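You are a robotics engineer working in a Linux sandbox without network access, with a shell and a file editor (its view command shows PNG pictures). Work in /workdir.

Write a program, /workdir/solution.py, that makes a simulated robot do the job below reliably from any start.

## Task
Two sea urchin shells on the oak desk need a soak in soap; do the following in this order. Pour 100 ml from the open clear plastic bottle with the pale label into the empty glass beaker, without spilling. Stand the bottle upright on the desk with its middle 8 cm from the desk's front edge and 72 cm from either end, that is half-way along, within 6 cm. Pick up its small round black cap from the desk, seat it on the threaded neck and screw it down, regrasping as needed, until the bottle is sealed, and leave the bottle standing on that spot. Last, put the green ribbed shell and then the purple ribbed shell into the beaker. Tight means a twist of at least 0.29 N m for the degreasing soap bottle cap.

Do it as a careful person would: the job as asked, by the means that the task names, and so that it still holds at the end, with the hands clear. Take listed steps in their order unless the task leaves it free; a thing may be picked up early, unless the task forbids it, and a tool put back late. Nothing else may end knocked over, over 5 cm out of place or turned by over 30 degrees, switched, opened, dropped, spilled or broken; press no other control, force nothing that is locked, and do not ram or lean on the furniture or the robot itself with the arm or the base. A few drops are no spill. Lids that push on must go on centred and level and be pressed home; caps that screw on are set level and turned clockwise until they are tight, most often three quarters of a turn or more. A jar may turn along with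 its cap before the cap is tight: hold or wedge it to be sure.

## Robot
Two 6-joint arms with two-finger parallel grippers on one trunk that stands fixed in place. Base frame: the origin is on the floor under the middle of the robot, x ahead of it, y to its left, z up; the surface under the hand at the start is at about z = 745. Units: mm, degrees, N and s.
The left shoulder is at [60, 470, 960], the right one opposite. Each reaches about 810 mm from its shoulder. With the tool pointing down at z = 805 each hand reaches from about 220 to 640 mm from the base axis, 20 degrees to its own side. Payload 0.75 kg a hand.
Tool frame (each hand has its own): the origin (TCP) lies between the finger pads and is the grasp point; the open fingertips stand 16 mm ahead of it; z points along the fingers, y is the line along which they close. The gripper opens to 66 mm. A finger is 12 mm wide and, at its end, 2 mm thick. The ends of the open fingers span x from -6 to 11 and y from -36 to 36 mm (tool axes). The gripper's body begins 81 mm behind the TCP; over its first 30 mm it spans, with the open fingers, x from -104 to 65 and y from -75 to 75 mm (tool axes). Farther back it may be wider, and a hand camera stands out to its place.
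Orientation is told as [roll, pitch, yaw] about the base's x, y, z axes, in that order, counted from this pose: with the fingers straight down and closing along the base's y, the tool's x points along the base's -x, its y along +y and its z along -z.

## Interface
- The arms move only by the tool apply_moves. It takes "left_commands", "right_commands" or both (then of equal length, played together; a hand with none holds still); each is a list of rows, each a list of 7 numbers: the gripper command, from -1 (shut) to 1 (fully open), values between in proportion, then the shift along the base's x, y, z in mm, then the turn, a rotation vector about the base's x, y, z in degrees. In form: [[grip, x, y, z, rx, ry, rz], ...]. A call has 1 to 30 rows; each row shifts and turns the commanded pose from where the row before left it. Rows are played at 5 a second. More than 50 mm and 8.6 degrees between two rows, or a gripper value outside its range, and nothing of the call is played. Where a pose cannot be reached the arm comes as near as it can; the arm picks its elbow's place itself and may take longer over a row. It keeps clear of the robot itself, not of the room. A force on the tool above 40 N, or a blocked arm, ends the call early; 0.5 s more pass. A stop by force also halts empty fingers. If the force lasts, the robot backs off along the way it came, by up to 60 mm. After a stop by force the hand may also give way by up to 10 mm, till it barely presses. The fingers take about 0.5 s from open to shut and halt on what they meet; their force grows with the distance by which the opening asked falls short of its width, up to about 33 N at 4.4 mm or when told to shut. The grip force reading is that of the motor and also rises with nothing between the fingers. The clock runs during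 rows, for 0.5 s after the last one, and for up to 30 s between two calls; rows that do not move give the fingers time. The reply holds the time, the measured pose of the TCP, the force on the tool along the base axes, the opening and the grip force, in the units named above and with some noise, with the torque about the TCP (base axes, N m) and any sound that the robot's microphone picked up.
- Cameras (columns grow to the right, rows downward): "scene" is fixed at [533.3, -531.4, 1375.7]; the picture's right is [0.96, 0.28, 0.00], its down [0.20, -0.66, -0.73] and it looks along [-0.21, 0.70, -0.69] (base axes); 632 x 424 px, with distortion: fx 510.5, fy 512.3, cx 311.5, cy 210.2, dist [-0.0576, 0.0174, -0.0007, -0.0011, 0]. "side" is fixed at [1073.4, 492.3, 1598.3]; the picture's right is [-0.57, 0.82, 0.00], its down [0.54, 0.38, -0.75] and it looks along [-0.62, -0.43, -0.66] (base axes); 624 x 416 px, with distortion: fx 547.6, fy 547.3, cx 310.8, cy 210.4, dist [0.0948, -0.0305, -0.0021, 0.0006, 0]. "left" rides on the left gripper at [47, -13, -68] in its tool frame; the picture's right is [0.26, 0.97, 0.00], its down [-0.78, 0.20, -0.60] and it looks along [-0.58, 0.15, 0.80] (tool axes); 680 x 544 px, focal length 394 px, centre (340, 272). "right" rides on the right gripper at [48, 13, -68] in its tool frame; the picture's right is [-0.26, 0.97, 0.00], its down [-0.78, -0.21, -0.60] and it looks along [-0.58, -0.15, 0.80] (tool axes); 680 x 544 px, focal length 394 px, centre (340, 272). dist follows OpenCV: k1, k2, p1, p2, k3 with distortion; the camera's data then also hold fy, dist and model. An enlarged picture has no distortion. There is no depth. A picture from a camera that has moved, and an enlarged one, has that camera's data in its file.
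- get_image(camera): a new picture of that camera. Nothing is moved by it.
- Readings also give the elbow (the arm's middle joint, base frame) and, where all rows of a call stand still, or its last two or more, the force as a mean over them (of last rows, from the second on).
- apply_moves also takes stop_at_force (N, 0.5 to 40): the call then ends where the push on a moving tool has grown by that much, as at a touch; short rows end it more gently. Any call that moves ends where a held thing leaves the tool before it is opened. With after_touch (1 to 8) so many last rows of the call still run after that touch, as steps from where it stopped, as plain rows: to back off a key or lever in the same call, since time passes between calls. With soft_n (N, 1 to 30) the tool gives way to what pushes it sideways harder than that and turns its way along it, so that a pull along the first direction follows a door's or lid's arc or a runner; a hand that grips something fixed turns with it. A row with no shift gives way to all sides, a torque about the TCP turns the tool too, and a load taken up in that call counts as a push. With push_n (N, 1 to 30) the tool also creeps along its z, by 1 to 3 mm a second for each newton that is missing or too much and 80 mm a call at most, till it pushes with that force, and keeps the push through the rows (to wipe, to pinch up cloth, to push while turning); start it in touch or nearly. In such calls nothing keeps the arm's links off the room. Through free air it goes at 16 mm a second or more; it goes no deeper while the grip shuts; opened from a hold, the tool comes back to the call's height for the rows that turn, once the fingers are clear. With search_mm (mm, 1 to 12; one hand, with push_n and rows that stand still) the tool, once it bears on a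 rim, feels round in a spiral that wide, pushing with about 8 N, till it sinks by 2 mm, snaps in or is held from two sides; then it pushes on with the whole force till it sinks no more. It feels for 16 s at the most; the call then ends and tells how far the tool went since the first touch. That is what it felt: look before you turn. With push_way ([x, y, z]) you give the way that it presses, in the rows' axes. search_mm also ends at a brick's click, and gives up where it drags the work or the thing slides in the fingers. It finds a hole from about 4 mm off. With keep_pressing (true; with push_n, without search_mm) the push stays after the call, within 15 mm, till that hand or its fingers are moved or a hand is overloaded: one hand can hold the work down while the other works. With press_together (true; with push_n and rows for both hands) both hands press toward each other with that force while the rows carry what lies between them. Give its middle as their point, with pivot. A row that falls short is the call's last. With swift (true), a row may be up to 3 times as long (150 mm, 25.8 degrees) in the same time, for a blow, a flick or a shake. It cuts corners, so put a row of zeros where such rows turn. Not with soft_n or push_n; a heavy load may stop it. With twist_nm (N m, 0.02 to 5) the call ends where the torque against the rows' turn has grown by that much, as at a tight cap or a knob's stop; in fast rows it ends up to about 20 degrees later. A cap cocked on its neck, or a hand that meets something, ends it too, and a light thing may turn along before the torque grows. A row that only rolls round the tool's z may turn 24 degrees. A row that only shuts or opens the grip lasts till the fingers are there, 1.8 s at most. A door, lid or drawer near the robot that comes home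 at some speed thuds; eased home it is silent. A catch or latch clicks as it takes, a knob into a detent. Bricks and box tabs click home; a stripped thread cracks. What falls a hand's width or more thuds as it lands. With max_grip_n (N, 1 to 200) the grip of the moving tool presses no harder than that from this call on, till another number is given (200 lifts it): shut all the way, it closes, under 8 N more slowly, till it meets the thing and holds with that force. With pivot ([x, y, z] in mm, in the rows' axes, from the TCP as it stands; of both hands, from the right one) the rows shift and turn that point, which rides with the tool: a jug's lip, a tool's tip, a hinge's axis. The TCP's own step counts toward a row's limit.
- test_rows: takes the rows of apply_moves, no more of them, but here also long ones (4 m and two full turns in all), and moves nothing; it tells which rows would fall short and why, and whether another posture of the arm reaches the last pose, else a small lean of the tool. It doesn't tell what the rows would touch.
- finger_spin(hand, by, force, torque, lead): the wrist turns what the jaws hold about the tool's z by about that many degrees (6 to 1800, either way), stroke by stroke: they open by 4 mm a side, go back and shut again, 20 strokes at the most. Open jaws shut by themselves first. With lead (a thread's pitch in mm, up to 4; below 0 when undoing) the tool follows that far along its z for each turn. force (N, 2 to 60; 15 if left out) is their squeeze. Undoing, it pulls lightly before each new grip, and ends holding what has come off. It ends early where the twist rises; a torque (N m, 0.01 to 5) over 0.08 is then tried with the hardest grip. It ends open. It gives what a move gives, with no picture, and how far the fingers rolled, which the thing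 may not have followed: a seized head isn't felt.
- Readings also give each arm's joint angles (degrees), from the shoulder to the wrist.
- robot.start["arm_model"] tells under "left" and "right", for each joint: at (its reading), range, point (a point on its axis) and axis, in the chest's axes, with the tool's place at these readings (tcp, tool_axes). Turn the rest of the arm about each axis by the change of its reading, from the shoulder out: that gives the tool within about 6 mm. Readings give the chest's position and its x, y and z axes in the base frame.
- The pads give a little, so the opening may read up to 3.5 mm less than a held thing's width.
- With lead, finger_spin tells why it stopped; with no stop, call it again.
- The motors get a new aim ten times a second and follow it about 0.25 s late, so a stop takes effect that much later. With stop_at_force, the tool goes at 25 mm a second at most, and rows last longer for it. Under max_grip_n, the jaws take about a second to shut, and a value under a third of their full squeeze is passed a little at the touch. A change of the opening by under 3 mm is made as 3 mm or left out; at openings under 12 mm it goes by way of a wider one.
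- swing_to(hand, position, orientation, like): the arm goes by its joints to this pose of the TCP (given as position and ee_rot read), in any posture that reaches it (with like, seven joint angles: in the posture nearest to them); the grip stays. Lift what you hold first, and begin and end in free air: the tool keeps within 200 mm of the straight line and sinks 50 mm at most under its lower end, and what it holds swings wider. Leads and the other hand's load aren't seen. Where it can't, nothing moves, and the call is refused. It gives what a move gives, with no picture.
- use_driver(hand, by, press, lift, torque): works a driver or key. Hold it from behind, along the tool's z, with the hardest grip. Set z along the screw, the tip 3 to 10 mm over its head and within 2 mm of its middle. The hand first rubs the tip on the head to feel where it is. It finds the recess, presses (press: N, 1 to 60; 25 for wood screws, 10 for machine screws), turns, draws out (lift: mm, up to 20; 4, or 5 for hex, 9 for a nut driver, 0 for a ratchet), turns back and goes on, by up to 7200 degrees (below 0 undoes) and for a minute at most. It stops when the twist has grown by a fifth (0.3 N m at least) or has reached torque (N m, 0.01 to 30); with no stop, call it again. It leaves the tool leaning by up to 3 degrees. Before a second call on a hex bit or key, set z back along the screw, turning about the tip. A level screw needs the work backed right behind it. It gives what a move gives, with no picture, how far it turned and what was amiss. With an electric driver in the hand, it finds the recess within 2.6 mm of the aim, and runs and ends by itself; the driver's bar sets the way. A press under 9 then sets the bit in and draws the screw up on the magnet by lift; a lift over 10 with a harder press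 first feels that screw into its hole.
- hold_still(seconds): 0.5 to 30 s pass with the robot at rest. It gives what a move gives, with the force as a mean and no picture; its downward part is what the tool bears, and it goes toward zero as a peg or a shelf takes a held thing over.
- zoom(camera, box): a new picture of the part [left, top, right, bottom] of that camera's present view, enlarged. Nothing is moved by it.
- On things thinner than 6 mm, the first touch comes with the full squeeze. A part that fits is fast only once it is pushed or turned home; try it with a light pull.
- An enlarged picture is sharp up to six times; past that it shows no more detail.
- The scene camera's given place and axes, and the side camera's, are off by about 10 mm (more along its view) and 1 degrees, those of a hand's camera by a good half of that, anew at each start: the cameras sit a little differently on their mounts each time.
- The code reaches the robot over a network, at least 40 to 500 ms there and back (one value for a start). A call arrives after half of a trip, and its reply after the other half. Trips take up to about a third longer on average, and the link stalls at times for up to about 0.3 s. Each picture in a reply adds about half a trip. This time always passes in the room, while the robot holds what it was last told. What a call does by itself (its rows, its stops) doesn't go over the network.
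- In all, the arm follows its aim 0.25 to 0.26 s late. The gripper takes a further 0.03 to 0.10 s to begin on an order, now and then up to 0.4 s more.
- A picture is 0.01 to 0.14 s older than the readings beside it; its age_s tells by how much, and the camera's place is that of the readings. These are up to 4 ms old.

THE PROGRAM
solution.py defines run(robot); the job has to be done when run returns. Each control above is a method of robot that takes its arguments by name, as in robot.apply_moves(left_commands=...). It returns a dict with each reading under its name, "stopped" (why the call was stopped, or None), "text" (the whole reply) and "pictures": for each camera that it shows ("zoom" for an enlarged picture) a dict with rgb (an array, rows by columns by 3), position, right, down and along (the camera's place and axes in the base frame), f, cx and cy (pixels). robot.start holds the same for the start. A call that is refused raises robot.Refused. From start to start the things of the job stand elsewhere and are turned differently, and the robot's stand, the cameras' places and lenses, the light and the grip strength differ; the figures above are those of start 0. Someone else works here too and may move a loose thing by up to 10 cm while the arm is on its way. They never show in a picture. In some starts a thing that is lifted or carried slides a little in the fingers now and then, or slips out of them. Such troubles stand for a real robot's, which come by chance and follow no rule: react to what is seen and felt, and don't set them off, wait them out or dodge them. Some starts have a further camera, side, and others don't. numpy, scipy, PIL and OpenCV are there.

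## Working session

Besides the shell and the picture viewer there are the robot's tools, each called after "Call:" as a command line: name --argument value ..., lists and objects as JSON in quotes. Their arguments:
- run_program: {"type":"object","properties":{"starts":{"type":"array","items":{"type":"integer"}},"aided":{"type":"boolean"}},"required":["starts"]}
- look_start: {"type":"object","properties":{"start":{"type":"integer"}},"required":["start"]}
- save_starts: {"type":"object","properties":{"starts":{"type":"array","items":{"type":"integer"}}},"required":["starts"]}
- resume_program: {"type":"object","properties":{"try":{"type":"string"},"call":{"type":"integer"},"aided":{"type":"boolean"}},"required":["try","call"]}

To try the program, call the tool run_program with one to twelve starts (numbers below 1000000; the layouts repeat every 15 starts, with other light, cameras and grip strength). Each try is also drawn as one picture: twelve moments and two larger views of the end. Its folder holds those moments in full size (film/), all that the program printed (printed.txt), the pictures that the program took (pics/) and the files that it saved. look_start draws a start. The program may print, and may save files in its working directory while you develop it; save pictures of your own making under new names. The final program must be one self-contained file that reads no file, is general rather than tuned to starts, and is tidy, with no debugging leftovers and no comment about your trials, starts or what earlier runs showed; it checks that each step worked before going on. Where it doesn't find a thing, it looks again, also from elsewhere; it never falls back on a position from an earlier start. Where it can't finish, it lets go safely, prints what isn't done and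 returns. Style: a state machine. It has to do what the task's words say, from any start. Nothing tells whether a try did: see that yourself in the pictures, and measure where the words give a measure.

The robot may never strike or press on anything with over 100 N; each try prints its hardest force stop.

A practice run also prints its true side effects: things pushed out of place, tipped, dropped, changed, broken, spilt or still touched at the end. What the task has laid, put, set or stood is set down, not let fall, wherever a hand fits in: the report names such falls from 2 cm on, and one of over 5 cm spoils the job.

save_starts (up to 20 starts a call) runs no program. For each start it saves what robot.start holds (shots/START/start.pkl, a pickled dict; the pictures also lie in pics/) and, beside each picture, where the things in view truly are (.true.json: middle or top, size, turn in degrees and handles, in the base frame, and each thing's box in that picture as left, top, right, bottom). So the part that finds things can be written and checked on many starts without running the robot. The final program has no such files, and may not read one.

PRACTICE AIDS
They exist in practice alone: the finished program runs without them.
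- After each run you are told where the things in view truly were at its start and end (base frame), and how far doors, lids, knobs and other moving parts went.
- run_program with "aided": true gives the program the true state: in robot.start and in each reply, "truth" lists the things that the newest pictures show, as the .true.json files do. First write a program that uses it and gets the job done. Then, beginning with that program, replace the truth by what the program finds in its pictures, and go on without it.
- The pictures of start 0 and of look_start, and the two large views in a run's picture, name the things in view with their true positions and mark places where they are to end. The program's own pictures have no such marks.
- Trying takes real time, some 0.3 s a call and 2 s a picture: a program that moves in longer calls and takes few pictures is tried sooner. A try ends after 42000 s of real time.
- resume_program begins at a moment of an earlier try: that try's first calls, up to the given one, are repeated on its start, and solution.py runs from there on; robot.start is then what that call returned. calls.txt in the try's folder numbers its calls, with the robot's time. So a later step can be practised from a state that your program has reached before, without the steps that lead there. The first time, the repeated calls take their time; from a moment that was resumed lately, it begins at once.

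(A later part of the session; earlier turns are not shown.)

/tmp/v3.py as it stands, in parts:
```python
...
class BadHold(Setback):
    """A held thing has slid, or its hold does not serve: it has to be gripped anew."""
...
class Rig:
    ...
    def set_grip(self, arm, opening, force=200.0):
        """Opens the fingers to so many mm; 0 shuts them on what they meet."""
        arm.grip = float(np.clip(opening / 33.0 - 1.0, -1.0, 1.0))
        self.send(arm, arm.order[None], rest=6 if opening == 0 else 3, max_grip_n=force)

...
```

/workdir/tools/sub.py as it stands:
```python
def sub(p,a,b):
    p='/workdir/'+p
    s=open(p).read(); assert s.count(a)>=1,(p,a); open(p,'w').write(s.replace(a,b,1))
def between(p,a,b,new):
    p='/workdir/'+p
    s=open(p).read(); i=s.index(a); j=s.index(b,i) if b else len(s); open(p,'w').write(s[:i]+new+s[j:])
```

```bash
cd /workdir; cat src/p85_cap.py src/p88_shell.py
```

```text
# ---------------------------------------------------------------------------
# Capping
# ---------------------------------------------------------------------------

COLLAR_DEPTH = BOTTLE_HEIGHT - SHAPES["bottle"].height
CAP_OUTLINE = Outline([(17.0, -7.8), (17.0, 7.0), (16.0, 8.0)])
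NECK_OUTLINE = Outline([(17.0, -1.3), (17.0, 0.0)], [(14.0, 0.0), (14.0, 16.5)])
# Level holds of the standing bottle, which leave room over its neck.
STEADYING_HOLDS = [Hold.planned("bottle", dip, height, (0.0, 0.0, -2.0), -1.0)
                   for dip, height in ((9.0, 80.0), (16.0, 72.0))]


@dataclass
class CapWay:
    cost: float
    steadying: Grasp        # of the bottle, by the other hand
    hold: Hold              # of the cap
    stroke: np.ndarray      # the azimuths through which the hand turns the cap


def strokes(world, arm, hold, top, crowd):
    """The best stroke (cost, azimuths) by which this hold turns a cap on the bottle."""
    azimuths = bearing(top - arm.kin.shoulder) + np.arange(100.0, -101.0, -10.0)
    feet = top + np.array([-14.0, 10.0, 35.0])[:, None] * UP
    joints = arm.kin.inverse(*hold.pose(feet, azimuths[:, None]), hold.bend)
    costs = way_cost(world, arm, joints, opening=50.0, load=NO_LOAD, crowd=crowd,
                     ignore=("bottle", "cap"))
    ways = [(costs[first:first + count].max() + 60.0 / (count - 1), azimuths[first:first + count])
            for count in (6, 8, 10, 13) for first in range(len(azimuths) - count + 1)]
    return min(ways, key=lambda way: way[0])


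def cap_ways(world, foot):
    """Ways to steady the bottle that stands at foot with one hand and cap it with the other."""
    world, cap = world.imagined("bottle", foot), world.places["cap"]
    for holder, capper in itertools.permutations(world.arms):
        grasps = [(grasp_at(world, capper, hold, cap, extra).cost, extra, hold)
                  for hold, extra in fingertip_holds("cap")]
        grasps = sorted((g for g in grasps if np.isfinite(g[0])), key=lambda g: g[0])[:5]
        for steady in STEADYING_HOLDS:
            azimuths, costs = approaches(world, holder, steady, foot)
            for k in np.argsort(costs)[:np.isfinite(costs).sum()][:9:2]:
                joints = holder.kin.inverse(*steady.pose(foot, azimuths[k]), steady.bend)
                crowd = world.balls(holder, joints, 56.0, NO_LOAD)
                for _, extra, hold in grasps:
                    cost, stroke = strokes(world, capper, hold, foot + BOTTLE_HEIGHT * UP, crowd)
                    if np.isfinite(cost):
                        cost = grasp_at(world, capper, hold, cap, cost + extra, crowd=crowd).cost
                        steadying = Grasp(costs[k], holder, steady, foot, azimuths[k])
                        yield CapWay(costs[k] + cost, steadying, hold, stroke)


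def cap_in_hand(view, pose, hold):
    """Where the hand's own view shows the middle of the held cap, and by how much it has
    swivelled between the pads."""
    expected = hold.point(pose, SHAPES["cap"].height)
    fits = []
    for swivel, reach in itertools.product((0, -2, 2, -5, 5, -9, 9, -16, 16, -25, 25), (2.0, 10.0)):
        axis = pose[1] @ axis_turn(1, swivel) @ hold.axis
        middle, fit = CAP_OUTLINE.fit(view, expected, axis, reach)
        unlikely = 0.003 * abs(swivel) + 0.006 * np.linalg.norm(middle - expected)
        fits.append((fit - unlikely, middle, swivel))
    return max(fits, key=lambda fit: fit[0])[1:]


class Capping:
    """Seats the held cap on the bottle, which the other hand steadies, and screws it down."""

    SEATED = -7.0           # a cap that is lower than this has slid over the neck
    AIM_SHORT = 0.5         # the arm yields outward as it bears down
    FIRM, TIGHT = 0.33, 0.55    # twists as read, which includes some of the wrist's friction
    LEAST_TURN, MOST_TURN = 95.0, 900.0

    def __init__(self, crew, arm, stroke):
        self.crew, self.arm, self.stroke = crew, arm, stroke
        self.hold, self.as_taken = arm.hold, replace(arm.hold)
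        self.top = np.r_[crew.world.places["bottle"][:2], arm.hold.taken_from[2] + BOTTLE_HEIGHT]
        self.cap_height = None      # once it sits on the neck
        self.turned = self.turned_firmly = 0.0

    def pose(self, height, azimuth):
        """The tool's pose with the cap's lower edge this far over the bottle's top."""
        return self.hold.pose(self.top + height * UP, azimuth)

    def joints(self, height, azimuths):
        return self.arm.kin.inverse(*self.pose(height, np.array(azimuths)), self.hold.bend)

    @property
    def height(self):
        return (self.hold.point(self.arm.pose) - self.top)[2]

    @property
    def twist(self):
        """The torque with which the cap resists being turned."""
        along = self.arm.pose[1][:, 2]
        return self.arm.moment @ along / along[2]

    def report(self, tag):
        arm = self.arm
        log(tag, "t %.0f" % self.crew.reply["t"], self.hold.point(arm.pose) - self.top, "az %.0f" % self.hold.azimuth(arm.pose[1]),
            "w", arm.width, self.crew.reply["stopped"], self.crew.tr("bottle"))

    def measure_cap(self):
        """Notes how the cap sits in the fingers; gives the picture, with the cap left out."""
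        view, hold, (place, axes) = self.crew.look(self.arm), self.hold, self.arm.pose
        self.crew.keep("cap%d" % self.crew.robot.count, view)
        middle, swivel = cap_in_hand(view, (place, axes), hold)
        log("cap in hand", (middle - hold.point((place, axes), 8.0)) @ axes, swivel)
        hold.upright = hold.upright @ axis_turn(1, -swivel)
        hold.foot = (middle - place) @ axes - SHAPES["cap"].height * hold.axis
        if (np.linalg.norm(hold.foot - self.as_taken.foot) > 6.0
                or hold.axis @ self.as_taken.axis < 0.98):
            hold.upright, hold.foot = self.as_taken.upright, self.as_taken.foot
            raise BadHold("the cap has slid in the fingers")
        CAP_OUTLINE.hide(view, middle, axes @ hold.axis)
        return view

    def line_up(self):
        """Brings the cap closely over the neck, measuring both in the same pictures."""
        arm, azimuth = self.arm, self.stroke[0]
        self.measure_cap()
        for height in (9.0, 4.0, 3.5, 3.0):
            self.crew.ease(arm, *self.pose(height, azimuth), within=0.15 * height)
            view = self.measure_cap()
            collar, fit = NECK_OUTLINE.fit(view, self.top - COLLAR_DEPTH * UP, UP, 6.0)
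            log("neck", collar + COLLAR_DEPTH * UP - self.top, "%.2f" % fit)
            if fit > 0.45:
                self.top = collar + COLLAR_DEPTH * UP - self.AIM_SHORT * heading(azimuth)
            self.report("over")
            if self.height < 6.0 and level_distance(self.hold.point(arm.pose), self.top) < 0.6:
                return

    def wall_brightness(self, view):
        """How bright the view is where the lower half of the cap's wall should be."""
        edge = self.hold.point(self.arm.pose)
        wall = edge + 17.0 * heading(bearing(view.origin - edge) + np.arange(-45.0, 46.0, 3.0))
        pixels = view.project([wall + 3.0 * UP, wall + 6.0 * UP])
        return np.nanmean(sampled(tones(view), pixels)[..., 0])

    def lower(self):
        """Lowers the cap, and tells whether it has slid over the neck, rather than given
        way in the fingers. If it bears on the rim, the hand feels for the way."""
        crew, arm, azimuth = self.crew, self.arm, self.stroke[0]
        dark = self.wall_brightness(crew.look(arm))
        crew.glide(arm, *self.pose(-9.0, azimuth), speed=2.5, rest=3)
        self.report("first")
        if self.height < -5.0:
            crew.glide(arm, *self.pose(-15.0, azimuth), speed=2.5, rest=3)
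            self.report("seated")
        if self.height > self.SEATED:
            crew.feel_down(arm)
            self.report("searched")
        view = crew.look(arm); crew.keep("down%d" % crew.robot.count, view)
        _, swivel = cap_in_hand(view, arm.pose, self.hold)
        log("cap down", _ - 8.0 * UP - self.top, swivel, "wall %.2f %.2f" % (dark, self.wall_brightness(view)))
        return (self.height < self.SEATED and abs(swivel) < 10.0
                and self.wall_brightness(view) < dark + 0.3)

    def seat(self):
        """Sets the cap on the neck."""
        self.measure_cap()
        self.crew.carry(self.arm, *self.pose(32.0, self.stroke[0]))
        for _ in range(3):
            self.line_up()
            if self.lower():
                self.arm.hold, self.cap_height = None, self.height
                return
            self.take_off()
        raise BadHold("the cap does not slide over the neck")

    def take_off(self):
        """Turns the cap back and lifts it off."""
        self.arm.hold = self.hold
        self.turn_back(self.height)
        self.crew.glide(self.arm, *self.pose(32.0, self.stroke[0]), speed=6.0)

    def turn_back(self, height):
        """Turns the hand about the neck to the start of its stroke."""
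        middle = self.stroke.mean()
        now = middle + wrapped(self.hold.azimuth(self.arm.pose[1]) - middle)
        path = self.joints(height, np.linspace(now, self.stroke[0], 12))
        self.crew.follow(self.arm, path, rest=2)

    def regrip(self):
        """Takes hold of the cap on the neck at the start of a stroke."""
        crew, arm = self.crew, self.arm
        crew.set_grip(arm, 52.0)
        if np.linalg.norm(self.hold.point(arm.pose) - self.top) > 25.0:
            crew.go(arm, self.joints(35.0, self.stroke[0]), within=2.0)
            crew.ease(arm, *self.pose(self.cap_height, self.stroke[0]))
        self.turn_back(self.cap_height)
        crew.settle(arm, self.joints(self.cap_height, self.stroke[0]), 1.0)
        crew.squeeze(arm, "cap", 200.0)

    def turn(self):
        """One stroke, pressing lightly; tells whether the cap is tight. If the fingers
        are too weak for TIGHT, they slip on the cap at a twist that is still enough."""
        azimuths = np.arange(self.stroke[0] - 5.0, self.stroke[-1] - 1.0, -5.0)
        path, twist, tight = self.joints(self.cap_height - 3.0, azimuths), 0.0, False
        trace = []
        while len(path) and not tight:
            part, path = np.split(path, [1 if twist > 0.2 else 3])
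            self.crew.send(self.arm, self.arm.orders_along(part))
            before, twist = twist, self.twist
            self.turned += 5.0 * len(part)
            self.turned_firmly += 5.0 * (twist > self.FIRM)
            tight = (before > 0.2 and twist > self.TIGHT) or self.turned_firmly >= 25.0
            trace.append("%.0f:%.2f" % (self.turned, twist))
        log(*trace); self.report("turned")
        self.cap_height = max(self.height, self.cap_height - 1.3)
        return tight

    def screw(self):
        """Turns the cap stroke by stroke until it is tight."""
        self.regrip()
        while not self.turn():
            if self.turned > self.MOST_TURN:
                self.take_off()
                raise BadHold("the cap does not take the thread")
            self.regrip()
        if self.turned < self.LEAST_TURN:
            self.take_off()
            raise BadHold("the cap is cocked")
        self.crew.set_grip(self.arm, 52.0)
        self.crew.keep("tight", self.crew.look(self.arm))


# ---------------------------------------------------------------------------
# Shells
# ---------------------------------------------------------------------------

RELEASE_PLAY = 5.0          # the fingers open by this much to let a shell go
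RELAY_COST = 15.0
HOVER = 35.0                # a shell waits this far over the place where it is let go


def finger_points(opening):
    """Points along the outer edges of both fingers, tool axes."""
    table = np.array(FINGER[::-1], float)
    z = np.arange(-50.0, 17.0, 2.0)
    low, high, outer = (np.interp(z, table[:, 0], table[:, k]) for k in (1, 2, 4))
    return np.vstack([np.column_stack([x, side * (outer + opening / 2.0 - 33.0), z])
                      for x in (low, high) for side in (1.0, -1.0)])


def release_place(hold, axes, opening):
    """Where the tool, turned like axes, holds a shell lowest in the beaker's mouth; from
    the beaker's foot."""
    middle = axes @ (hold.foot + SHAPES[hold.name].height * hold.axis)
    fingers = finger_points(opening + 1.0) @ axes.T - middle
    too_wide = np.hypot(fingers[:, 0], fingers[:, 1]) > Gauge.RADIUS - 3.0
    return (SHAPES["beaker"].height + 2.0 - fingers[too_wide, 2].min()) * UP - middle


@dataclass
class Drop:
    cost: float
    axes: np.ndarray
    bend: float


def drops(world, arm, hold):
    """Ways for this arm to lower a shell into the beaker's mouth."""
    beaker = world.places["beaker"]
    azimuths, awkward = azimuths_for(arm, beaker)
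    for dip, bend in itertools.product((90.0, 80.0, 70.0, 60.0, 50.0, 42.0), (1.0, -1.0)):
        axes = tool_axes(azimuths, dip)
        offset = release_place(hold, tool_axes(0.0, dip), 47.0)
        places = beaker + axis_turn(2, azimuths) @ offset
        joints = arm.kin.inverse(places[:, None] + np.array([0.0, HOVER])[:, None] * UP,
                                 axes[:, None], bend)
        costs = awkward + (90.0 - dip) / 4.0 + way_cost(
            world, arm, joints, opening=48.0, load=NO_LOAD, ignore=("beaker", hold.name))
        yield Drop(costs.min(), axes[costs.argmin()], bend)


def shows_afloat(view, name, beaker):
    """Whether the view shows this shell in the beaker, bright on the dark soap."""
    points = beaker + 38.0 * UP + np.array([circle(radius, 24) for radius in (8, 16, 22, 27)])
    tone = sampled(tones(view), view.project(points))
    log("afloat", name, np.mean((SHAPES[name].shade(tone) > 0.15) & (tone[..., 0] > 3.7)))
    return np.mean((SHAPES[name].shade(tone) > 0.15) & (tone[..., 0] > 3.7)) > 0.08


def best_grasp(world, arm, name, foot):
    return min((grasp_at(world, arm, hold, foot, extra) for hold, extra in fingertip_holds(name)),
               key=lambda way: way.cost)


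@dataclass
class ShellWay:
    cost: float
    grasp: Grasp
    relay: Grasp | None     # how the shell is first laid down for the other hand


def shell_ways(world, name):
    for arm, other in itertools.permutations(world.arms):
        grasp = best_grasp(world, arm, name, world.places[name])
        direct, second = (min(drop.cost for drop in drops(world, hand, grasp.hold))
                          for hand in (arm, other))
        yield ShellWay(grasp.cost + direct, grasp, None)
        if np.isfinite(grasp.cost) and second + RELAY_COST < direct:
            for foot in world.free_spots(name)[:5]:
                relay = grasp_at(world, arm, grasp.hold, foot)
                cost = relay.cost + best_grasp(world, other, name, foot).cost + second
                yield ShellWay(grasp.cost + cost + RELAY_COST, grasp, relay)
```

```bash
cd /workdir; cat > /tmp/e1.py <<'EOF'
from sub import sub
sub('src/p85_cap.py','''            raise BadHold("the cap is cocked")
        self.crew.set_grip(self.arm, 52.0)
''','''            raise BadHold("the cap is cocked")
        with contextlib.suppress(Setback):      # the wound-up wrist is still off its order
            self.crew.set_grip(self.arm, 52.0)
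''')
EOF
PYTHONPATH=tools python /tmp/e1.py; cd dev; time OMP_NUM_THREADS=1 python mc.py 0 14 0.5 2>&1 | tail -20; cd ..; python tools/build.py /tmp/v4.py; diff /tmp/v3.py /tmp/v4.py
```

```text
0 fail of 14
left? 6 Units are mm, degrees, N and ml; places are in the robot's base frame.
left? 109 same way round on both arms; all methods also take stacks of them."""
left? 533 can read as a force that stops it; then it goes on from there, a few times at most."""
left? 2178 raises a Setback; then the hands recover and the state is tried again."""
2448 lines
unused ['_', '__getitem__']
1661,1662c1661,1663
<     On the near wall the surface shows as a thin bright line, and the glass bottom as two,
<     where the dark soap begins. On the far wall the soap ends at the height of the surface."""
---
>     On the near wall the glass bottom shows as two thin bright lines, where the dark soap
>     begins. The surface shows as one, or as a step if it mirrors something bright. On the
>     far wall the soap's dark or its blue ends at the height of the surface."""
1699c1700,1702
<         line = self.share(grey - np.maximum(self.above(grey, -0.8), self.above(grey, 0.8)))
---
>         ridge = grey - np.maximum(self.above(grey, -0.8), self.above(grey, 0.8))
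>         step = np.minimum(grey, self.above(grey, 1.6)) - self.above(grey, -0.8)
>         line, edge = self.share(ridge), self.share(np.maximum(ridge, 0.5 * step))
1701c1704,1705
<         ends = self.share(-self.fall(far[..., 0]) - 0.03).max(axis=1)
---
>         red, _, blue = np.moveaxis(self.fall(far), -1, 0)
>         ends = self.share(np.maximum(-red - 0.03, 0.5 * (blue - red) - 0.05)).max(axis=1)
1705c1709
<         surface = line.max(axis=1) + 0.5 * ndimage.maximum_filter1d(ends, 21)
---
>         surface = (0.7 * line + 0.3 * edge).max(axis=1) + 0.5 * ndimage.maximum_filter1d(ends, 21)
1707c1711
<         content = self.ML_PER_MM * (heights[surface.argmax()] - bottom) * (surface.max() > 0.72)
---
>         content = self.ML_PER_MM * (heights[surface.argmax()] - bottom) * (surface.max() > 0.81)
1733a1738
>         self.soap_seen = before.soap_seen if before else False
1770,1772c1775,1780
<     def swing(self, tilt):
<         count = int(abs(tilt - self.tilt) / 4.0) + 2
<         path = self.joints(np.linspace(self.tilt, tilt, count)[1:])
---
>     def swing(self, tilt, rise=0.0):
>         """Turns the bottle to this tilt; once under way, it also rises by so much."""
>         tilts = np.linspace(self.tilt, tilt, int(abs(tilt - self.tilt) / 4.0) + 2)[1:]
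>         places, axes = self.pose(tilts)
>         places += np.outer(np.interp(np.abs(tilts - self.tilt), (4.0, 20.0), (0.0, rise)), UP)
>         path = self.arm.kin.inverse(places, axes, self.arm.hold.bend)
1823a1832,1835
>     def shun_sight(self):
>         """Notes that the watcher cannot read the level from where it is."""
>         self.blind_sights.append(unit(self.beaker + 30.0 * UP - self.overview.origin))
> 
1828c1840
<         while self.content < self.FIRST_GUSH and self.tilt < limit:
---
>         while self.content < self.FIRST_GUSH and self.tilt < limit and not self.soap_seen:
1833c1845
<             self.blind_sights.append(unit(self.beaker + 30.0 * UP - self.overview.origin))
---
>             self.shun_sight()
1848a1861
>         self.soap_seen |= before > 35.0
1851a1865
>             self.shun_sight()
2064c2078,2079
<         self.crew.set_grip(self.arm, 52.0)
---
>         with contextlib.suppress(Setback):      # the wound-up wrist is still off its order
>             self.crew.set_grip(self.arm, 52.0)
2234,2235c2249
<                 pouring.beaker = pouring.beaker + rise * UP
<                 pouring.swing(0.0)
---
>                 pouring.swing(0.0, rise)
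real	1m40.216s
user	3m5.078s
sys	0m1.820s
```

```bash
cd /workdir; cp /tmp/v4.py solution.py; cp /tmp/v4.py view/v4.py; free -m
```

```text
               total        used        free      shared  buff/cache   available
Mem:            3984         371        3458          13         396        3613
Swap:              0           0           0
```

Call:
run_program --starts '[112,113,114,115,116,117,118,119,120,121,123,126]'

```text
start 112: the program ran to its end; ended at 723 s after 398 calls; force stops 0; side effects: none; picture: runs/038_start112/film.png
truly, at the start (base frame, mm): degreasing soap bottle middle [393.0, 246.0, 824.0], turned 46.0 degrees; lab beaker middle [525.0, 279.0, 792.0], turned -102.0 degrees; desk top top [640.0, 210.0, 745.0], turned -90.0 degrees; sea urchin shell middle [475.0, 21.0, 757.0], turned 90.0 degrees; sea urchin shell middle [554.0, 42.0, 757.0], turned -134.0 degrees; degreasing soap bottle cap middle [380.0, 320.0, 753.0], turned -90.0 degrees; mouse mat middle [630.0, -250.0, 746.0], turned -94.0 degrees; folded invoice middle [435.0, 505.0, 745.0], its own corners [[321.0, 534.0, 745.0], [490.0, 401.0, 745.0], [549.0, 476.0, 745.0], [380.0, 609.0, 745.0]], 100% lying open
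truly, at the end (base frame, mm): degreasing soap bottle middle [370.0, 196.0, 824.0], turned 39.0 degrees; lab beaker middle [525.0, 279.0, 792.0], turned -102.0 degrees; desk top top [640.0, 210.0, 745.0], turned -90.0 degrees; sea urchin shell middle [535.0, 272.0, 783.0], turned 92.0 degrees; sea urchin shell middle [507.0, 280.0, 786.0], turned -104.0 degrees; degreasing soap bottle cap middle [370.0, 196.0, 899.0], turned -8.0 degrees; folded invoice middle [435.0, 505.0, 745.0], its own corners [[321.0, 534.0, 745.0], [490.0, 401.0, 745.0], [549.0, 476.0, 745.0], [380.0, 609.0, 745.0]], 100% lying open; earbud case lid middle [389.0, 700.0, 765.0], turned to -0.0 degrees (shut 0.0, open 110.0); earbud case middle [390.0, 700.0, 753.0], turned -78.0 degrees; leaflet middle [510.0, 585.0, 745.0], its own corners [[406.0, 617.0, 745.0], [559.0, 488.0, 745.0], [614.0, 553.0, 745.0], [461.0, 682.0, 745.0]], 100% lying open
truly, parts that move: earbud case lid turns from 0 (shut) to 110 (open) degrees: -0 at the start, -0 to -0 on the way, -0 at the end; laptop lid turns from 0 (shut) to 125 (open) degrees: 97 at the start, 97 to 97 on the way, 97 at the end; desk lamp shade turns from -10 (shut) to 45 (open) degrees: -0 at the start, -0 to -0 on the way, -0 at the end; desk lamp upper arm turns from -30 (shut) to 40 (open) degrees: -0 at the start, -0 to -0 on the way, -0 at the end; desk lamp lower arm turns from -30 (shut) to 20 (open) degrees: -0 at the start, -0 to -0 on the way, -0 at the end; desk lamp switch turns from 0 (shut) to 50 (open) degrees: -0 at the start, -0 to -0 on the way, -0 at the end; laptop power button slides from 0 (shut) to 3 (open) mm: -0 at the start, -0 to -0 on the way, -0 at the end; left desk pedestal first drawer slides from 0 (shut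) to 459 (open) mm: 0 at the start, 0 to 0 on the way, 0 at the end
Poured 98 ml.
The job is done.

start 113: the program ran to its end; ended at 756 s after 417 calls; force stops 0; side effects: none; picture: runs/038_start113/film.png
truly, at the start (base frame, mm): degreasing soap bottle middle [431.0, 148.0, 824.0], turned -82.0 degrees; lab beaker middle [541.0, 299.0, 792.0], turned 5.0 degrees; desk top top [640.0, 160.0, 745.0], turned -90.0 degrees; sea urchin shell middle [528.0, -48.0, 757.0], turned 167.0 degrees; sea urchin shell middle [463.0, 44.0, 757.0], turned 149.0 degrees; degreasing soap bottle cap middle [380.0, 270.0, 753.0], turned -90.0 degrees
truly, at the end (base frame, mm): degreasing soap bottle middle [385.0, 155.0, 824.0], turned -86.0 degrees; lab beaker middle [541.0, 299.0, 792.0], turned 5.0 degrees; desk top top [640.0, 160.0, 745.0], turned -90.0 degrees; sea urchin shell middle [541.0, 310.0, 781.0], turned 166.0 degrees; sea urchin shell middle [542.0, 284.0, 788.0], turned -177.0 degrees; folded invoice middle [435.0, 455.0, 745.0], its own corners [[321.0, 484.0, 745.0], [491.0, 351.0, 745.0], [549.0, 426.0, 745.0], [380.0, 559.0, 745.0]], 100% lying open; earbud case lid middle [389.0, 650.0, 765.0], turned to -0.0 degrees (shut 0.0, open 110.0); degreasing soap bottle cap middle [385.0, 155.0, 899.0], turned -3.0 degrees; earbud case middle [390.0, 650.0, 753.0], turned -78.0 degrees; leaflet middle [510.0, 535.0, 745.0], its own corners [[406.0, 567.0, 745.0], [559.0, 438.0, 745.0], [614.0, 503.0, 745.0], [461.0, 632.0, 745.0]], 100% lying open
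truly, parts that move: earbud case lid turns from 0 (shut) to 110 (open) degrees: -0 at the start, -0 to -0 on the way, -0 at the end; laptop lid turns from 0 (shut) to 125 (open) degrees: 97 at the start, 97 to 97 on the way, 97 at the end; desk lamp shade turns from -10 (shut) to 45 (open) degrees: -0 at the start, -0 to -0 on the way, -0 at the end; desk lamp upper arm turns from -30 (shut) to 40 (open) degrees: -0 at the start, -0 to -0 on the way, -0 at the end; desk lamp lower arm turns from -30 (shut) to 20 (open) degrees: -0 at the start, -0 to -0 on the way, -0 at the end; desk lamp switch turns from 0 (shut) to 50 (open) degrees: -0 at the start, -0 to -0 on the way, -0 at the end; laptop power button slides from 0 (shut) to 3 (open) mm: -0 at the start, -0 to -0 on the way, -0 at the end; wide monitor power button slides from 0 (shut) to 3 (open) mm: -0 at the start, -0 to -0 on the way, -0 at the end
Poured 102 ml.
The job is done.

start 114: the program ran to its end; ended at 779 s after 400 calls; force stops 0; side effects: none; picture: runs/038_start114/film.png
truly, at the start (base frame, mm): degreasing soap bottle middle [496.0, 107.0, 824.0], turned -128.0 degrees; lab beaker middle [587.0, 247.0, 792.0], turned -141.0 degrees; desk top top [690.0, 160.0, 745.0], turned -90.0 degrees; sea urchin shell middle [471.0, 0.0, 757.0], turned -169.0 degrees; sea urchin shell middle [546.0, -20.0, 757.0], turned -138.0 degrees; degreasing soap bottle cap middle [430.0, 270.0, 753.0], turned -90.0 degrees; folded invoice middle [485.0, 455.0, 745.0], its own corners [[371.0, 484.0, 745.0], [541.0, 351.0, 745.0], [599.0, 426.0, 745.0], [430.0, 559.0, 745.0]], 100% lying open
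truly, at the end (base frame, mm): degreasing soap bottle middle [431.0, 165.0, 824.0], turned -131.0 degrees; lab beaker middle [587.0, 247.0, 792.0], turned -141.0 degrees; desk top top [690.0, 160.0, 745.0], turned -90.0 degrees; sea urchin shell middle [595.0, 253.0, 781.0], turned -159.0 degrees; sea urchin shell middle [572.0, 237.0, 786.0], turned -104.0 degrees; earbud case lid middle [439.0, 650.0, 765.0], turned to -0.0 degrees (shut 0.0, open 110.0); degreasing soap bottle cap middle [431.0, 165.0, 899.0], turned 6.0 degrees; folded invoice middle [485.0, 455.0, 745.0], its own corners [[371.0, 484.0, 745.0], [541.0, 351.0, 745.0], [599.0, 426.0, 745.0], [430.0, 559.0, 745.0]], 100% lying open; earbud case middle [440.0, 650.0, 753.0], turned -78.0 degrees; leaflet middle [560.0, 535.0, 745.0], its own corners [[456.0, 567.0, 745.0], [609.0, 438.0, 745.0], [664.0, 503.0, 745.0], [511.0, 632.0, 745.0]], 100% lying open
truly, parts that move: earbud case lid turns from 0 (shut) to 110 (open) degrees: -0 at the start, -0 to -0 on the way, -0 at the end; laptop lid turns from 0 (shut) to 125 (open) degrees: 97 at the start, 97 to 97 on the way, 97 at the end; laptop power button slides from 0 (shut) to 3 (open) mm: -0 at the start, -0 to -0 on the way, -0 at the end; wide monitor power button slides from 0 (shut) to 3 (open) mm: -0 at the start, -0 to -0 on the way, -0 at the end
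Poured 95 ml.
Setback in take_shell: the green shell has been moved
The job is done.

start 115: the program ran to its end; ended at 797 s after 399 calls; force stops 0; side effects: none; picture: runs/038_start115/film.png
truly, at the start (base frame, mm): degreasing soap bottle middle [390.0, 48.0, 824.0], turned 37.0 degrees; lab beaker middle [433.0, 253.0, 792.0], turned -115.0 degrees; desk top top [590.0, 210.0, 745.0], turned -90.0 degrees; sea urchin shell middle [487.0, 0.0, 757.0], turned -124.0 degrees; sea urchin shell middle [428.0, 143.0, 757.0], turned 105.0 degrees; degreasing soap bottle cap middle [330.0, 320.0, 753.0], turned -90.0 degrees
truly, at the end (base frame, mm): degreasing soap bottle middle [326.0, 196.0, 824.0], turned 16.0 degrees; lab beaker middle [433.0, 253.0, 792.0], turned -115.0 degrees; desk top top [590.0, 210.0, 745.0], turned -90.0 degrees; sea urchin shell middle [443.0, 251.0, 783.0], turned -110.0 degrees; sea urchin shell middle [416.0, 253.0, 788.0], turned 127.0 degrees; degreasing soap bottle cap middle [326.0, 196.0, 899.0], turned -30.0 degrees; folded invoice middle [385.0, 505.0, 745.0], its own corners [[271.0, 534.0, 745.0], [440.0, 401.0, 745.0], [499.0, 476.0, 745.0], [330.0, 609.0, 745.0]], 100% lying open; earbud case lid middle [339.0, 700.0, 765.0], turned to -0.0 degrees (shut 0.0, open 110.0); leaflet middle [460.0, 585.0, 745.0], its own corners [[356.0, 617.0, 745.0], [509.0, 488.0, 745.0], [564.0, 553.0, 745.0], [411.0, 682.0, 745.0]], 100% lying open; earbud case middle [340.0, 700.0, 753.0], turned -78.0 degrees
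truly, parts that move: earbud case lid turns from 0 (shut) to 110 (open) degrees: -0 at the start, -0 to -0 on the way, -0 at the end; laptop lid turns from 0 (shut) to 125 (open) degrees: 97 at the start, 97 to 97 on the way, 97 at the end; desk lamp shade turns from -10 (shut) to 45 (open) degrees: -0 at the start, -0 to -0 on the way, -0 at the end; desk lamp upper arm turns from -30 (shut) to 40 (open) degrees: -0 at the start, -0 to -0 on the way, -0 at the end; desk lamp lower arm turns from -30 (shut) to 20 (open) degrees: -0 at the start, -0 to -0 on the way, -0 at the end; desk lamp switch turns from 0 (shut) to 50 (open) degrees: -0 at the start, -0 to -0 on the way, -0 at the end; laptop power button slides from 0 (shut) to 3 (open) mm: -0 at the start, -0 to -0 on the way, -0 at the end; wide monitor power button slides from 0 (shut) to 3 (open) mm: -0 at the start, -0 to -0 on the way, -0 at the end
Poured 101 ml.
Setback in stand_bottle: the bottle has slid in the fingers
The job is done.

start 116: the program ran to its end; ended at 998 s after 477 calls; force stops 0; side effects: none; picture: runs/038_start116/film.png
truly, at the start (base frame, mm): degreasing soap bottle middle [427.0, -188.0, 824.0], turned -167.0 degrees; lab beaker middle [521.0, -63.0, 792.0], turned 96.0 degrees; desk top top [566.0, -269.0, 745.0], turned -135.0 degrees; sea urchin shell middle [337.0, -248.0, 757.0], turned -32.0 degrees; sea urchin shell middle [418.0, -291.0, 757.0], turned -135.0 degrees; degreasing soap bottle cap middle [460.0, -7.0, 753.0], turned -135.0 degrees; wide monitor middle [678.0, -508.0, 981.0], turned -135.0 degrees; keyboard middle [552.0, -332.0, 753.0], turned -134.0 degrees
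truly, at the end (base frame, mm): degreasing soap bottle middle [358.0, -85.0, 824.0], turned 162.0 degrees; lab beaker middle [495.0, -78.0, 792.0], turned 96.0 degrees; desk top top [566.0, -269.0, 745.0], turned -135.0 degrees; sea urchin shell middle [501.0, -68.0, 785.0], turned -16.0 degrees; sea urchin shell middle [483.0, -86.0, 791.0], turned -116.0 degrees; computer mouse middle [283.0, -608.0, 767.0], turned -65.0 degrees; wide monitor middle [678.0, -508.0, 981.0], turned -135.0 degrees; mouse mat middle [233.0, -587.0, 746.0], turned -139.0 degrees; wide monitor power button middle [402.0, -756.0, 861.0], slid to -0.0 (shut 0.0, open 3.0); desk lamp shade middle [333.0, -855.0, 1059.0], turned to -0.0 degrees (shut -10.0, open 45.0); degreasing soap bottle cap middle [358.0, -85.0, 898.0], turned -27.0 degrees; keyboard middle [552.0, -332.0, 753.0], turned -134.0 degrees
truly, parts that move: desk lamp shade turns from -10 (shut) to 45 (open) degrees: -0 at the start, -0 to -0 on the way, -0 at the end; earbud case lid turns from 0 (shut) to 110 (open) degrees: -0 at the start, -0 to -0 on the way, -0 at the end; wide monitor power button slides from 0 (shut) to 3 (open) mm: -0 at the start, -0 to -0 on the way, -0 at the end; laptop power button slides from 0 (shut) to 3 (open) mm: -0 at the start, -0 to -0 on the way, -0 at the end
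Setback in pour: no soap is seen in the beaker
Setback in aim_bottle: the beaker has been moved
Setback in aim_bottle: the bottle has slid in the fingers
Poured 111 ml.
The job is done.

start 117: the program ran to its end; ended at 936 s after 470 calls; force stops 0; side effects: none; picture: runs/038_start117/film.png
truly, at the start (base frame, mm): degreasing soap bottle middle [392.0, -66.0, 824.0], turned -62.0 degrees; lab beaker middle [606.0, -68.0, 792.0], turned 69.0 degrees; desk top top [672.0, -163.0, 745.0], turned -135.0 degrees; sea urchin shell middle [405.0, -285.0, 757.0], turned -108.0 degrees; sea urchin shell middle [535.0, -176.0, 757.0], turned 130.0 degrees; degreasing soap bottle cap middle [566.0, 99.0, 753.0], turned -135.0 degrees; mouse mat middle [339.0, -481.0, 746.0], turned -139.0 degrees; computer mouse middle [389.0, -502.0, 767.0], turned -65.0 degrees; keyboard middle [658.0, -226.0, 753.0], turned -134.0 degrees
truly, at the end (base frame, mm): degreasing soap bottle middle [484.0, 15.0, 824.0], turned -53.0 degrees; lab beaker middle [606.0, -68.0, 792.0], turned 69.0 degrees; desk top top [672.0, -163.0, 745.0], turned -135.0 degrees; sea urchin shell middle [618.0, -65.0, 785.0], turned -98.0 degrees; sea urchin shell middle [591.0, -71.0, 789.0], turned 123.0 degrees; desk lamp shade middle [439.0, -749.0, 1059.0], turned to -0.0 degrees (shut -10.0, open 45.0); computer mouse middle [389.0, -502.0, 767.0], turned -65.0 degrees; mouse mat middle [339.0, -481.0, 746.0], turned -139.0 degrees; wide monitor power button middle [508.0, -650.0, 861.0], slid to -0.0 (shut 0.0, open 3.0); desk lamp lower arm middle [385.0, -831.0, 930.0], turned to -0.0 degrees (shut -30.0, open 20.0); desk lamp switch middle [367.0, -770.0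, 783.0], turned to -0.0 degrees (shut 0.0, open 50.0)
truly, parts that move: desk lamp shade turns from -10 (shut) to 45 (open) degrees: -0 at the start, -0 to -0 on the way, -0 at the end; desk lamp lower arm turns from -30 (shut) to 20 (open) degrees: -0 at the start, -0 to -0 on the way, -0 at the end; desk lamp switch turns from 0 (shut) to 50 (open) degrees: -0 at the start, -0 to -0 on the way, -0 at the end; desk lamp upper arm turns from -30 (shut) to 40 (open) degrees: -0 at the start, -0 to -0 on the way, -0 at the end; wide monitor power button slides from 0 (shut) to 3 (open) mm: -0 at the start, -0 to -0 on the way, -0 at the end; earbud case lid turns from 0 (shut) to 110 (open) degrees: -0 at the start, -0 to -0 on the way, -0 at the end
Poured 106 ml.
The job is done.

start 118: the program ran to its end; ended at 750 s after 412 calls; force stops 0; side effects: none; picture: runs/038_start118/film.png
truly, at the start (base frame, mm): degreasing soap bottle middle [384.0, 169.0, 824.0], turned -142.0 degrees; lab beaker middle [501.0, 187.0, 792.0], turned -95.0 degrees; desk top top [590.0, 160.0, 745.0], turned -90.0 degrees; sea urchin shell middle [433.0, -16.0, 757.0], turned -133.0 degrees; sea urchin shell middle [511.0, 99.0, 757.0], turned 83.0 degrees; degreasing soap bottle cap middle [330.0, 270.0, 753.0], turned -90.0 degrees
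truly, at the end (base frame, mm): degreasing soap bottle middle [332.0, 156.0, 824.0], turned -169.0 degrees; lab beaker middle [501.0, 187.0, 792.0], turned -95.0 degrees; desk top top [590.0, 160.0, 745.0], turned -90.0 degrees; sea urchin shell middle [506.0, 175.0, 781.0], turned -123.0 degrees; sea urchin shell middle [496.0, 200.0, 787.0], turned 32.0 degrees; folded invoice middle [385.0, 455.0, 745.0], its own corners [[271.0, 484.0, 745.0], [441.0, 351.0, 745.0], [499.0, 426.0, 745.0], [330.0, 559.0, 745.0]], 100% lying open; earbud case lid middle [339.0, 650.0, 765.0], turned to -0.0 degrees (shut 0.0, open 110.0); degreasing soap bottle cap middle [332.0, 156.0, 899.0], turned -13.0 degrees; earbud case middle [340.0, 650.0, 753.0], turned -78.0 degrees; leaflet middle [460.0, 535.0, 745.0], its own corners [[356.0, 567.0, 745.0], [509.0, 438.0, 745.0], [564.0, 503.0, 745.0], [411.0, 632.0, 745.0]], 100% lying open
truly, parts that move: earbud case lid turns from 0 (shut) to 110 (open) degrees: -0 at the start, -0 to -0 on the way, -0 at the end; laptop lid turns from 0 (shut) to 125 (open) degrees: 97 at the start, 97 to 97 on the way, 97 at the end; laptop power button slides from 0 (shut) to 3 (open) mm: -0 at the start, -0 to -0 on the way, -0 at the end
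Poured 100 ml.
The job is done.

start 119: the program ran to its end; ended at 706 s after 383 calls; force stops 0; side effects: none; picture: runs/038_start119/film.png
truly, at the start (base frame, mm): degreasing soap bottle middle [323.0, 75.0, 824.0], turned 89.0 degrees; lab beaker middle [461.0, 258.0, 792.0], turned 29.0 degrees; desk top top [590.0, 210.0, 745.0], turned -90.0 degrees; sea urchin shell middle [420.0, 58.0, 757.0], turned 84.0 degrees; sea urchin shell middle [497.0, 110.0, 757.0], turned -126.0 degrees; degreasing soap bottle cap middle [330.0, 320.0, 753.0], turned -90.0 degrees; mouse mat middle [580.0, -250.0, 746.0], turned -94.0 degrees; folded invoice middle [385.0, 505.0, 745.0], its own corners [[271.0, 534.0, 745.0], [440.0, 401.0, 745.0], [499.0, 476.0, 745.0], [330.0, 609.0, 745.0]], 100% lying open; computer mouse middle [630.0, -230.0, 767.0], turned -20.0 degrees
truly, at the end (base frame, mm): degreasing soap bottle middle [330.0, 211.0, 824.0], turned 94.0 degrees; lab beaker middle [461.0, 258.0, 792.0], turned 29.0 degrees; desk top top [590.0, 210.0, 745.0], turned -90.0 degrees; sea urchin shell middle [470.0, 251.0, 781.0], turned 120.0 degrees; sea urchin shell middle [451.0, 271.0, 786.0], turned -117.0 degrees; degreasing soap bottle cap middle [330.0, 211.0, 899.0], turned 1.0 degrees; folded invoice middle [385.0, 505.0, 745.0], its own corners [[271.0, 534.0, 745.0], [440.0, 401.0, 745.0], [499.0, 476.0, 745.0], [330.0, 609.0, 745.0]], 100% lying open; earbud case lid middle [339.0, 700.0, 765.0], turned to -0.0 degrees (shut 0.0, open 110.0); leaflet middle [460.0, 585.0, 745.0], its own corners [[356.0, 617.0, 745.0], [509.0, 488.0, 745.0], [564.0, 553.0, 745.0], [411.0, 682.0, 745.0]], 100% lying open; earbud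 case middle [340.0, 700.0, 753.0], turned -78.0 degrees
truly, parts that move: earbud case lid turns from 0 (shut) to 110 (open) degrees: -0 at the start, -0 to -0 on the way, -0 at the end; wide monitor power button slides from 0 (shut) to 3 (open) mm: -0 at the start, -0 to -0 on the way, -0 at the end; laptop lid turns from 0 (shut) to 125 (open) degrees: 97 at the start, 97 to 97 on the way, 97 at the end; desk lamp lower arm turns from -30 (shut) to 20 (open) degrees: -0 at the start, -0 to -0 on the way, -0 at the end; laptop power button slides from 0 (shut) to 3 (open) mm: -0 at the start, -0 to -0 on the way, -0 at the end
Poured 96 ml.
The job is done.

start 120: the program ran to its end; ended at 1179 s after 538 calls; force stops 0; side effects: none; picture: runs/038_start120/film.png
truly, at the start (base frame, mm): degreasing soap bottle middle [459.0, -39.0, 824.0], turned 43.0 degrees; lab beaker middle [625.0, 99.0, 792.0], turned -152.0 degrees; desk top top [672.0, -92.0, 745.0], turned -135.0 degrees; sea urchin shell middle [450.0, -164.0, 757.0], turned 66.0 degrees; sea urchin shell middle [523.0, -81.0, 757.0], turned 39.0 degrees; mouse mat middle [339.0, -410.0, 746.0], turned -139.0 degrees; computer mouse middle [389.0, -431.0, 767.0], turned -65.0 degrees; keyboard middle [658.0, -156.0, 753.0], turned -134.0 degrees
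truly, at the end (base frame, mm): degreasing soap bottle middle [486.0, 86.0, 824.0], turned 48.0 degrees; lab beaker middle [625.0, 99.0, 792.0], turned -152.0 degrees; desk top top [672.0, -92.0, 745.0], turned -135.0 degrees; sea urchin shell middle [630.0, 90.0, 782.0], turned 93.0 degrees; sea urchin shell middle [614.0, 113.0, 786.0], turned 38.0 degrees; desk lamp shade middle [439.0, -678.0, 1059.0], turned to -0.0 degrees (shut -10.0, open 45.0); wide monitor power button middle [508.0, -579.0, 861.0], slid to -0.0 (shut 0.0, open 3.0); desk lamp lower arm middle [385.0, -760.0, 930.0], turned to -0.0 degrees (shut -30.0, open 20.0); computer mouse middle [389.0, -431.0, 767.0], turned -65.0 degrees; mouse mat middle [339.0, -410.0, 746.0], turned -139.0 degrees; desk lamp switch middle [367.0, -699.0, 783.0], turned to -0.0 degrees (shut 0.0, open 50.0); desk lamp middle [407.0, -739.0, 770.0], turned -135.0 degrees
truly, parts that move: desk lamp shade turns from -10 (shut) to 45 (open) degrees: -0 at the start, -0 to -0 on the way, -0 at the end; desk lamp lower arm turns from -30 (shut) to 20 (open) degrees: -0 at the start, -0 to -0 on the way, -0 at the end; desk lamp switch turns from 0 (shut) to 50 (open) degrees: -0 at the start, -0 to -0 on the way, -0 at the end; desk lamp upper arm turns from -30 (shut) to 40 (open) degrees: -0 at the start, -0 to -0 on the way, -0 at the end; wide monitor power button slides from 0 (shut) to 3 (open) mm: -0 at the start, -0 to -0 on the way, -0 at the end; earbud case lid turns from 0 (shut) to 110 (open) degrees: -0 at the start, -0 to -0 on the way, -0 at the end
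Poured 98 ml.
Setback in take_shell: the purple shell has slipped out of the fingers
The job is done.

start 121: the program ran to its end; ended at 902 s after 454 calls; force stops 0; side effects: none; picture: runs/038_start121/film.png
truly, at the start (base frame, mm): degreasing soap bottle middle [397.0, 89.0, 824.0], turned 49.0 degrees; lab beaker middle [510.0, 349.0, 792.0], turned -56.0 degrees; desk top top [640.0, 210.0, 745.0], turned -90.0 degrees; sea urchin shell middle [506.0, -53.0, 757.0], turned -96.0 degrees; sea urchin shell middle [555.0, 114.0, 757.0], turned 70.0 degrees; degreasing soap bottle cap middle [380.0, 320.0, 753.0], turned -90.0 degrees; folded invoice middle [435.0, 505.0, 745.0], its own corners [[321.0, 534.0, 745.0], [490.0, 401.0, 745.0], [549.0, 476.0, 745.0], [380.0, 609.0, 745.0]], 100% lying open; leaflet middle [510.0, 585.0, 745.0], its own corners [[406.0, 617.0, 745.0], [559.0, 488.0, 745.0], [614.0, 553.0, 745.0], [461.0, 682.0, 745.0]], 100% lying open
truly, at the end (base frame, mm): degreasing soap bottle middle [361.0, 195.0, 824.0], turned 33.0 degrees; lab beaker middle [510.0, 349.0, 792.0], turned -56.0 degrees; desk top top [640.0, 210.0, 745.0], turned -90.0 degrees; sea urchin shell middle [505.0, 357.0, 781.0], turned -40.0 degrees; sea urchin shell middle [521.0, 335.0, 786.0], turned 81.0 degrees; degreasing soap bottle cap middle [361.0, 195.0, 898.0], turned -38.0 degrees; folded invoice middle [435.0, 505.0, 745.0], its own corners [[321.0, 534.0, 745.0], [490.0, 401.0, 745.0], [549.0, 476.0, 745.0], [380.0, 609.0, 745.0]], 100% lying open; earbud case lid middle [389.0, 700.0, 765.0], turned to -0.0 degrees (shut 0.0, open 110.0); leaflet middle [510.0, 585.0, 745.0], its own corners [[406.0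, 617.0, 745.0], [559.0, 488.0, 745.0], [614.0, 553.0, 745.0], [461.0, 682.0, 745.0]], 100% lying open; earbud case middle [390.0, 700.0, 753.0], turned -78.0 degrees
truly, parts that move: earbud case lid turns from 0 (shut) to 110 (open) degrees: -0 at the start, -0 to -0 on the way, -0 at the end; laptop lid turns from 0 (shut) to 125 (open) degrees: 97 at the start, 97 to 97 on the way, 97 at the end; desk lamp shade turns from -10 (shut) to 45 (open) degrees: -0 at the start, -0 to -0 on the way, -0 at the end; desk lamp switch turns from 0 (shut) to 50 (open) degrees: -0 at the start, -0 to -0 on the way, -0 at the end; laptop power button slides from 0 (shut) to 3 (open) mm: -0 at the start, -0 to -0 on the way, -0 at the end; wide monitor power button slides from 0 (shut) to 3 (open) mm: -0 at the start, -0 to -0 on the way, -0 at the end
Poured 97 ml.
Setback in take_shell: the green shell is no longer where it was
The job is done.

start 123: the program ran to its end; ended at 954 s after 449 calls; force stops 0; side effects: none; picture: runs/038_start123/film.png
truly, at the start (base frame, mm): degreasing soap bottle middle [419.0, 256.0, 824.0], turned 137.0 degrees; lab beaker middle [510.0, 262.0, 792.0], turned -90.0 degrees; desk top top [590.0, 210.0, 745.0], turned -90.0 degrees; sea urchin shell middle [444.0, 22.0, 757.0], turned -6.0 degrees; sea urchin shell middle [445.0, 124.0, 757.0], turned 112.0 degrees; folded invoice middle [385.0, 505.0, 745.0], its own corners [[271.0, 534.0, 745.0], [440.0, 401.0, 745.0], [499.0, 476.0, 745.0], [330.0, 609.0, 745.0]], 100% lying open; degreasing soap bottle cap middle [330.0, 320.0, 753.0], turned -90.0 degrees; mouse mat middle [580.0, -250.0, 746.0], turned -94.0 degrees; leaflet middle [460.0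, 585.0, 745.0], its own corners [[356.0, 617.0, 745.0], [509.0, 488.0, 745.0], [564.0, 553.0, 745.0], [411.0, 682.0, 745.0]], 100% lying open; computer mouse middle [630.0, -230.0, 767.0], turned -20.0 degrees
truly, at the end (base frame, mm): degreasing soap bottle middle [346.0, 198.0, 824.0], turned 91.0 degrees; lab beaker middle [510.0, 262.0, 792.0], turned -90.0 degrees; desk top top [590.0, 210.0, 745.0], turned -90.0 degrees; sea urchin shell middle [502.0, 267.0, 781.0], turned 22.0 degrees; sea urchin shell middle [519.0, 248.0, 787.0], turned 124.0 degrees; degreasing soap bottle cap middle [346.0, 198.0, 899.0], turned -6.0 degrees; folded invoice middle [385.0, 505.0, 745.0], its own corners [[271.0, 534.0, 745.0], [440.0, 401.0, 745.0], [499.0, 476.0, 745.0], [330.0, 609.0, 745.0]], 100% lying open; leaflet middle [460.0, 585.0, 745.0], its own corners [[356.0, 617.0, 745.0], [509.0, 488.0, 745.0], [564.0, 553.0, 745.0], [411.0, 682.0, 745.0]], 100% lying open; earbud case lid middle [339.0, 700.0, 765.0], turned to -0.0 degrees (shut 0.0, open 110.0); earbud case middle [340.0, 700.0, 753.0], turned -78.0 degrees
truly, parts that move: earbud case lid turns from 0 (shut) to 110 (open) degrees: -0 at the start, -0 to -0 on the way, -0 at the end; laptop lid turns from 0 (shut) to 125 (open) degrees: 97 at the start, 97 to 97 on the way, 97 at the end; laptop power button slides from 0 (shut) to 3 (open) mm: -0 at the start, -0 to -0 on the way, -0 at the end; desk lamp lower arm turns from -30 (shut) to 20 (open) degrees: -0 at the start, -0 to -0 on the way, -0 at the end; desk lamp switch turns from 0 (shut) to 50 (open) degrees: -0 at the start, -0 to -0 on the way, -0 at the end; wide monitor power button slides from 0 (shut) to 3 (open) mm: -0 at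 the start, -0 to -0 on the way, -0 at the end
Setback in aim_bottle: there is no way to pour
Poured 97 ml.
The job is done.

start 126: the program ran to its end; ended at 850 s after 440 calls; force stops 0; side effects: none; picture: runs/038_start126/film.png
truly, at the start (base frame, mm): degreasing soap bottle middle [439.0, -120.0, 824.0], turned 2.0 degrees; lab beaker middle [601.0, -107.0, 792.0], turned 41.0 degrees; desk top top [672.0, -163.0, 745.0], turned -135.0 degrees; sea urchin shell middle [438.0, -282.0, 757.0], turned 111.0 degrees; sea urchin shell middle [522.0, -185.0, 757.0], turned -111.0 degrees; mouse mat middle [339.0, -481.0, 746.0], turned -139.0 degrees; computer mouse middle [389.0, -502.0, 767.0], turned -65.0 degrees; keyboard middle [658.0, -226.0, 753.0], turned -134.0 degrees; degreasing soap bottle cap middle [566.0, 99.0, 753.0], turned -135.0 degrees
truly, at the end (base frame, mm): degreasing soap bottle middle [482.0, 26.0, 824.0], turned 6.0 degrees; lab beaker middle [601.0, -107.0, 792.0], turned 41.0 degrees; desk top top [672.0, -163.0, 745.0], turned -135.0 degrees; sea urchin shell middle [611.0, -100.0, 782.0], turned 101.0 degrees; sea urchin shell middle [589.0, -114.0, 788.0], turned -74.0 degrees; desk lamp shade middle [439.0, -749.0, 1059.0], turned to -0.0 degrees (shut -10.0, open 45.0); computer mouse middle [389.0, -502.0, 767.0], turned -65.0 degrees; mouse mat middle [339.0, -481.0, 746.0], turned -139.0 degrees; wide monitor power button middle [508.0, -650.0, 861.0], slid to -0.0 (shut 0.0, open 3.0); desk lamp lower arm middle [385.0, -831.0, 930.0], turned to -0.0 degrees (shut -30.0, open 20.0); desk lamp switch middle [367.0, -770.0, 783.0], turned to -0.0 degrees (shut 0.0, open 50.0)
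truly, parts that move: desk lamp shade turns from -10 (shut) to 45 (open) degrees: -0 at the start, -0 to -0 on the way, -0 at the end; desk lamp lower arm turns from -30 (shut) to 20 (open) degrees: -0 at the start, -0 to -0 on the way, -0 at the end; desk lamp switch turns from 0 (shut) to 50 (open) degrees: -0 at the start, -0 to -0 on the way, -0 at the end; desk lamp upper arm turns from -30 (shut) to 40 (open) degrees: -0 at the start, -0 to -0 on the way, -0 at the end; wide monitor power button slides from 0 (shut) to 3 (open) mm: -0 at the start, -0 to -0 on the way, -0 at the end; earbud case lid turns from 0 (shut) to 110 (open) degrees: -0 at the start, -0 to -0 on the way, -0 at the end; right desk pedestal second drawer slides from 0 (shut) to 459 (open) mm: 0 at the start, 0 to 0 on the way, 0 at the end
Poured 101 ml.
Setback in take_shell: the green shell has been moved
The job is done.
```

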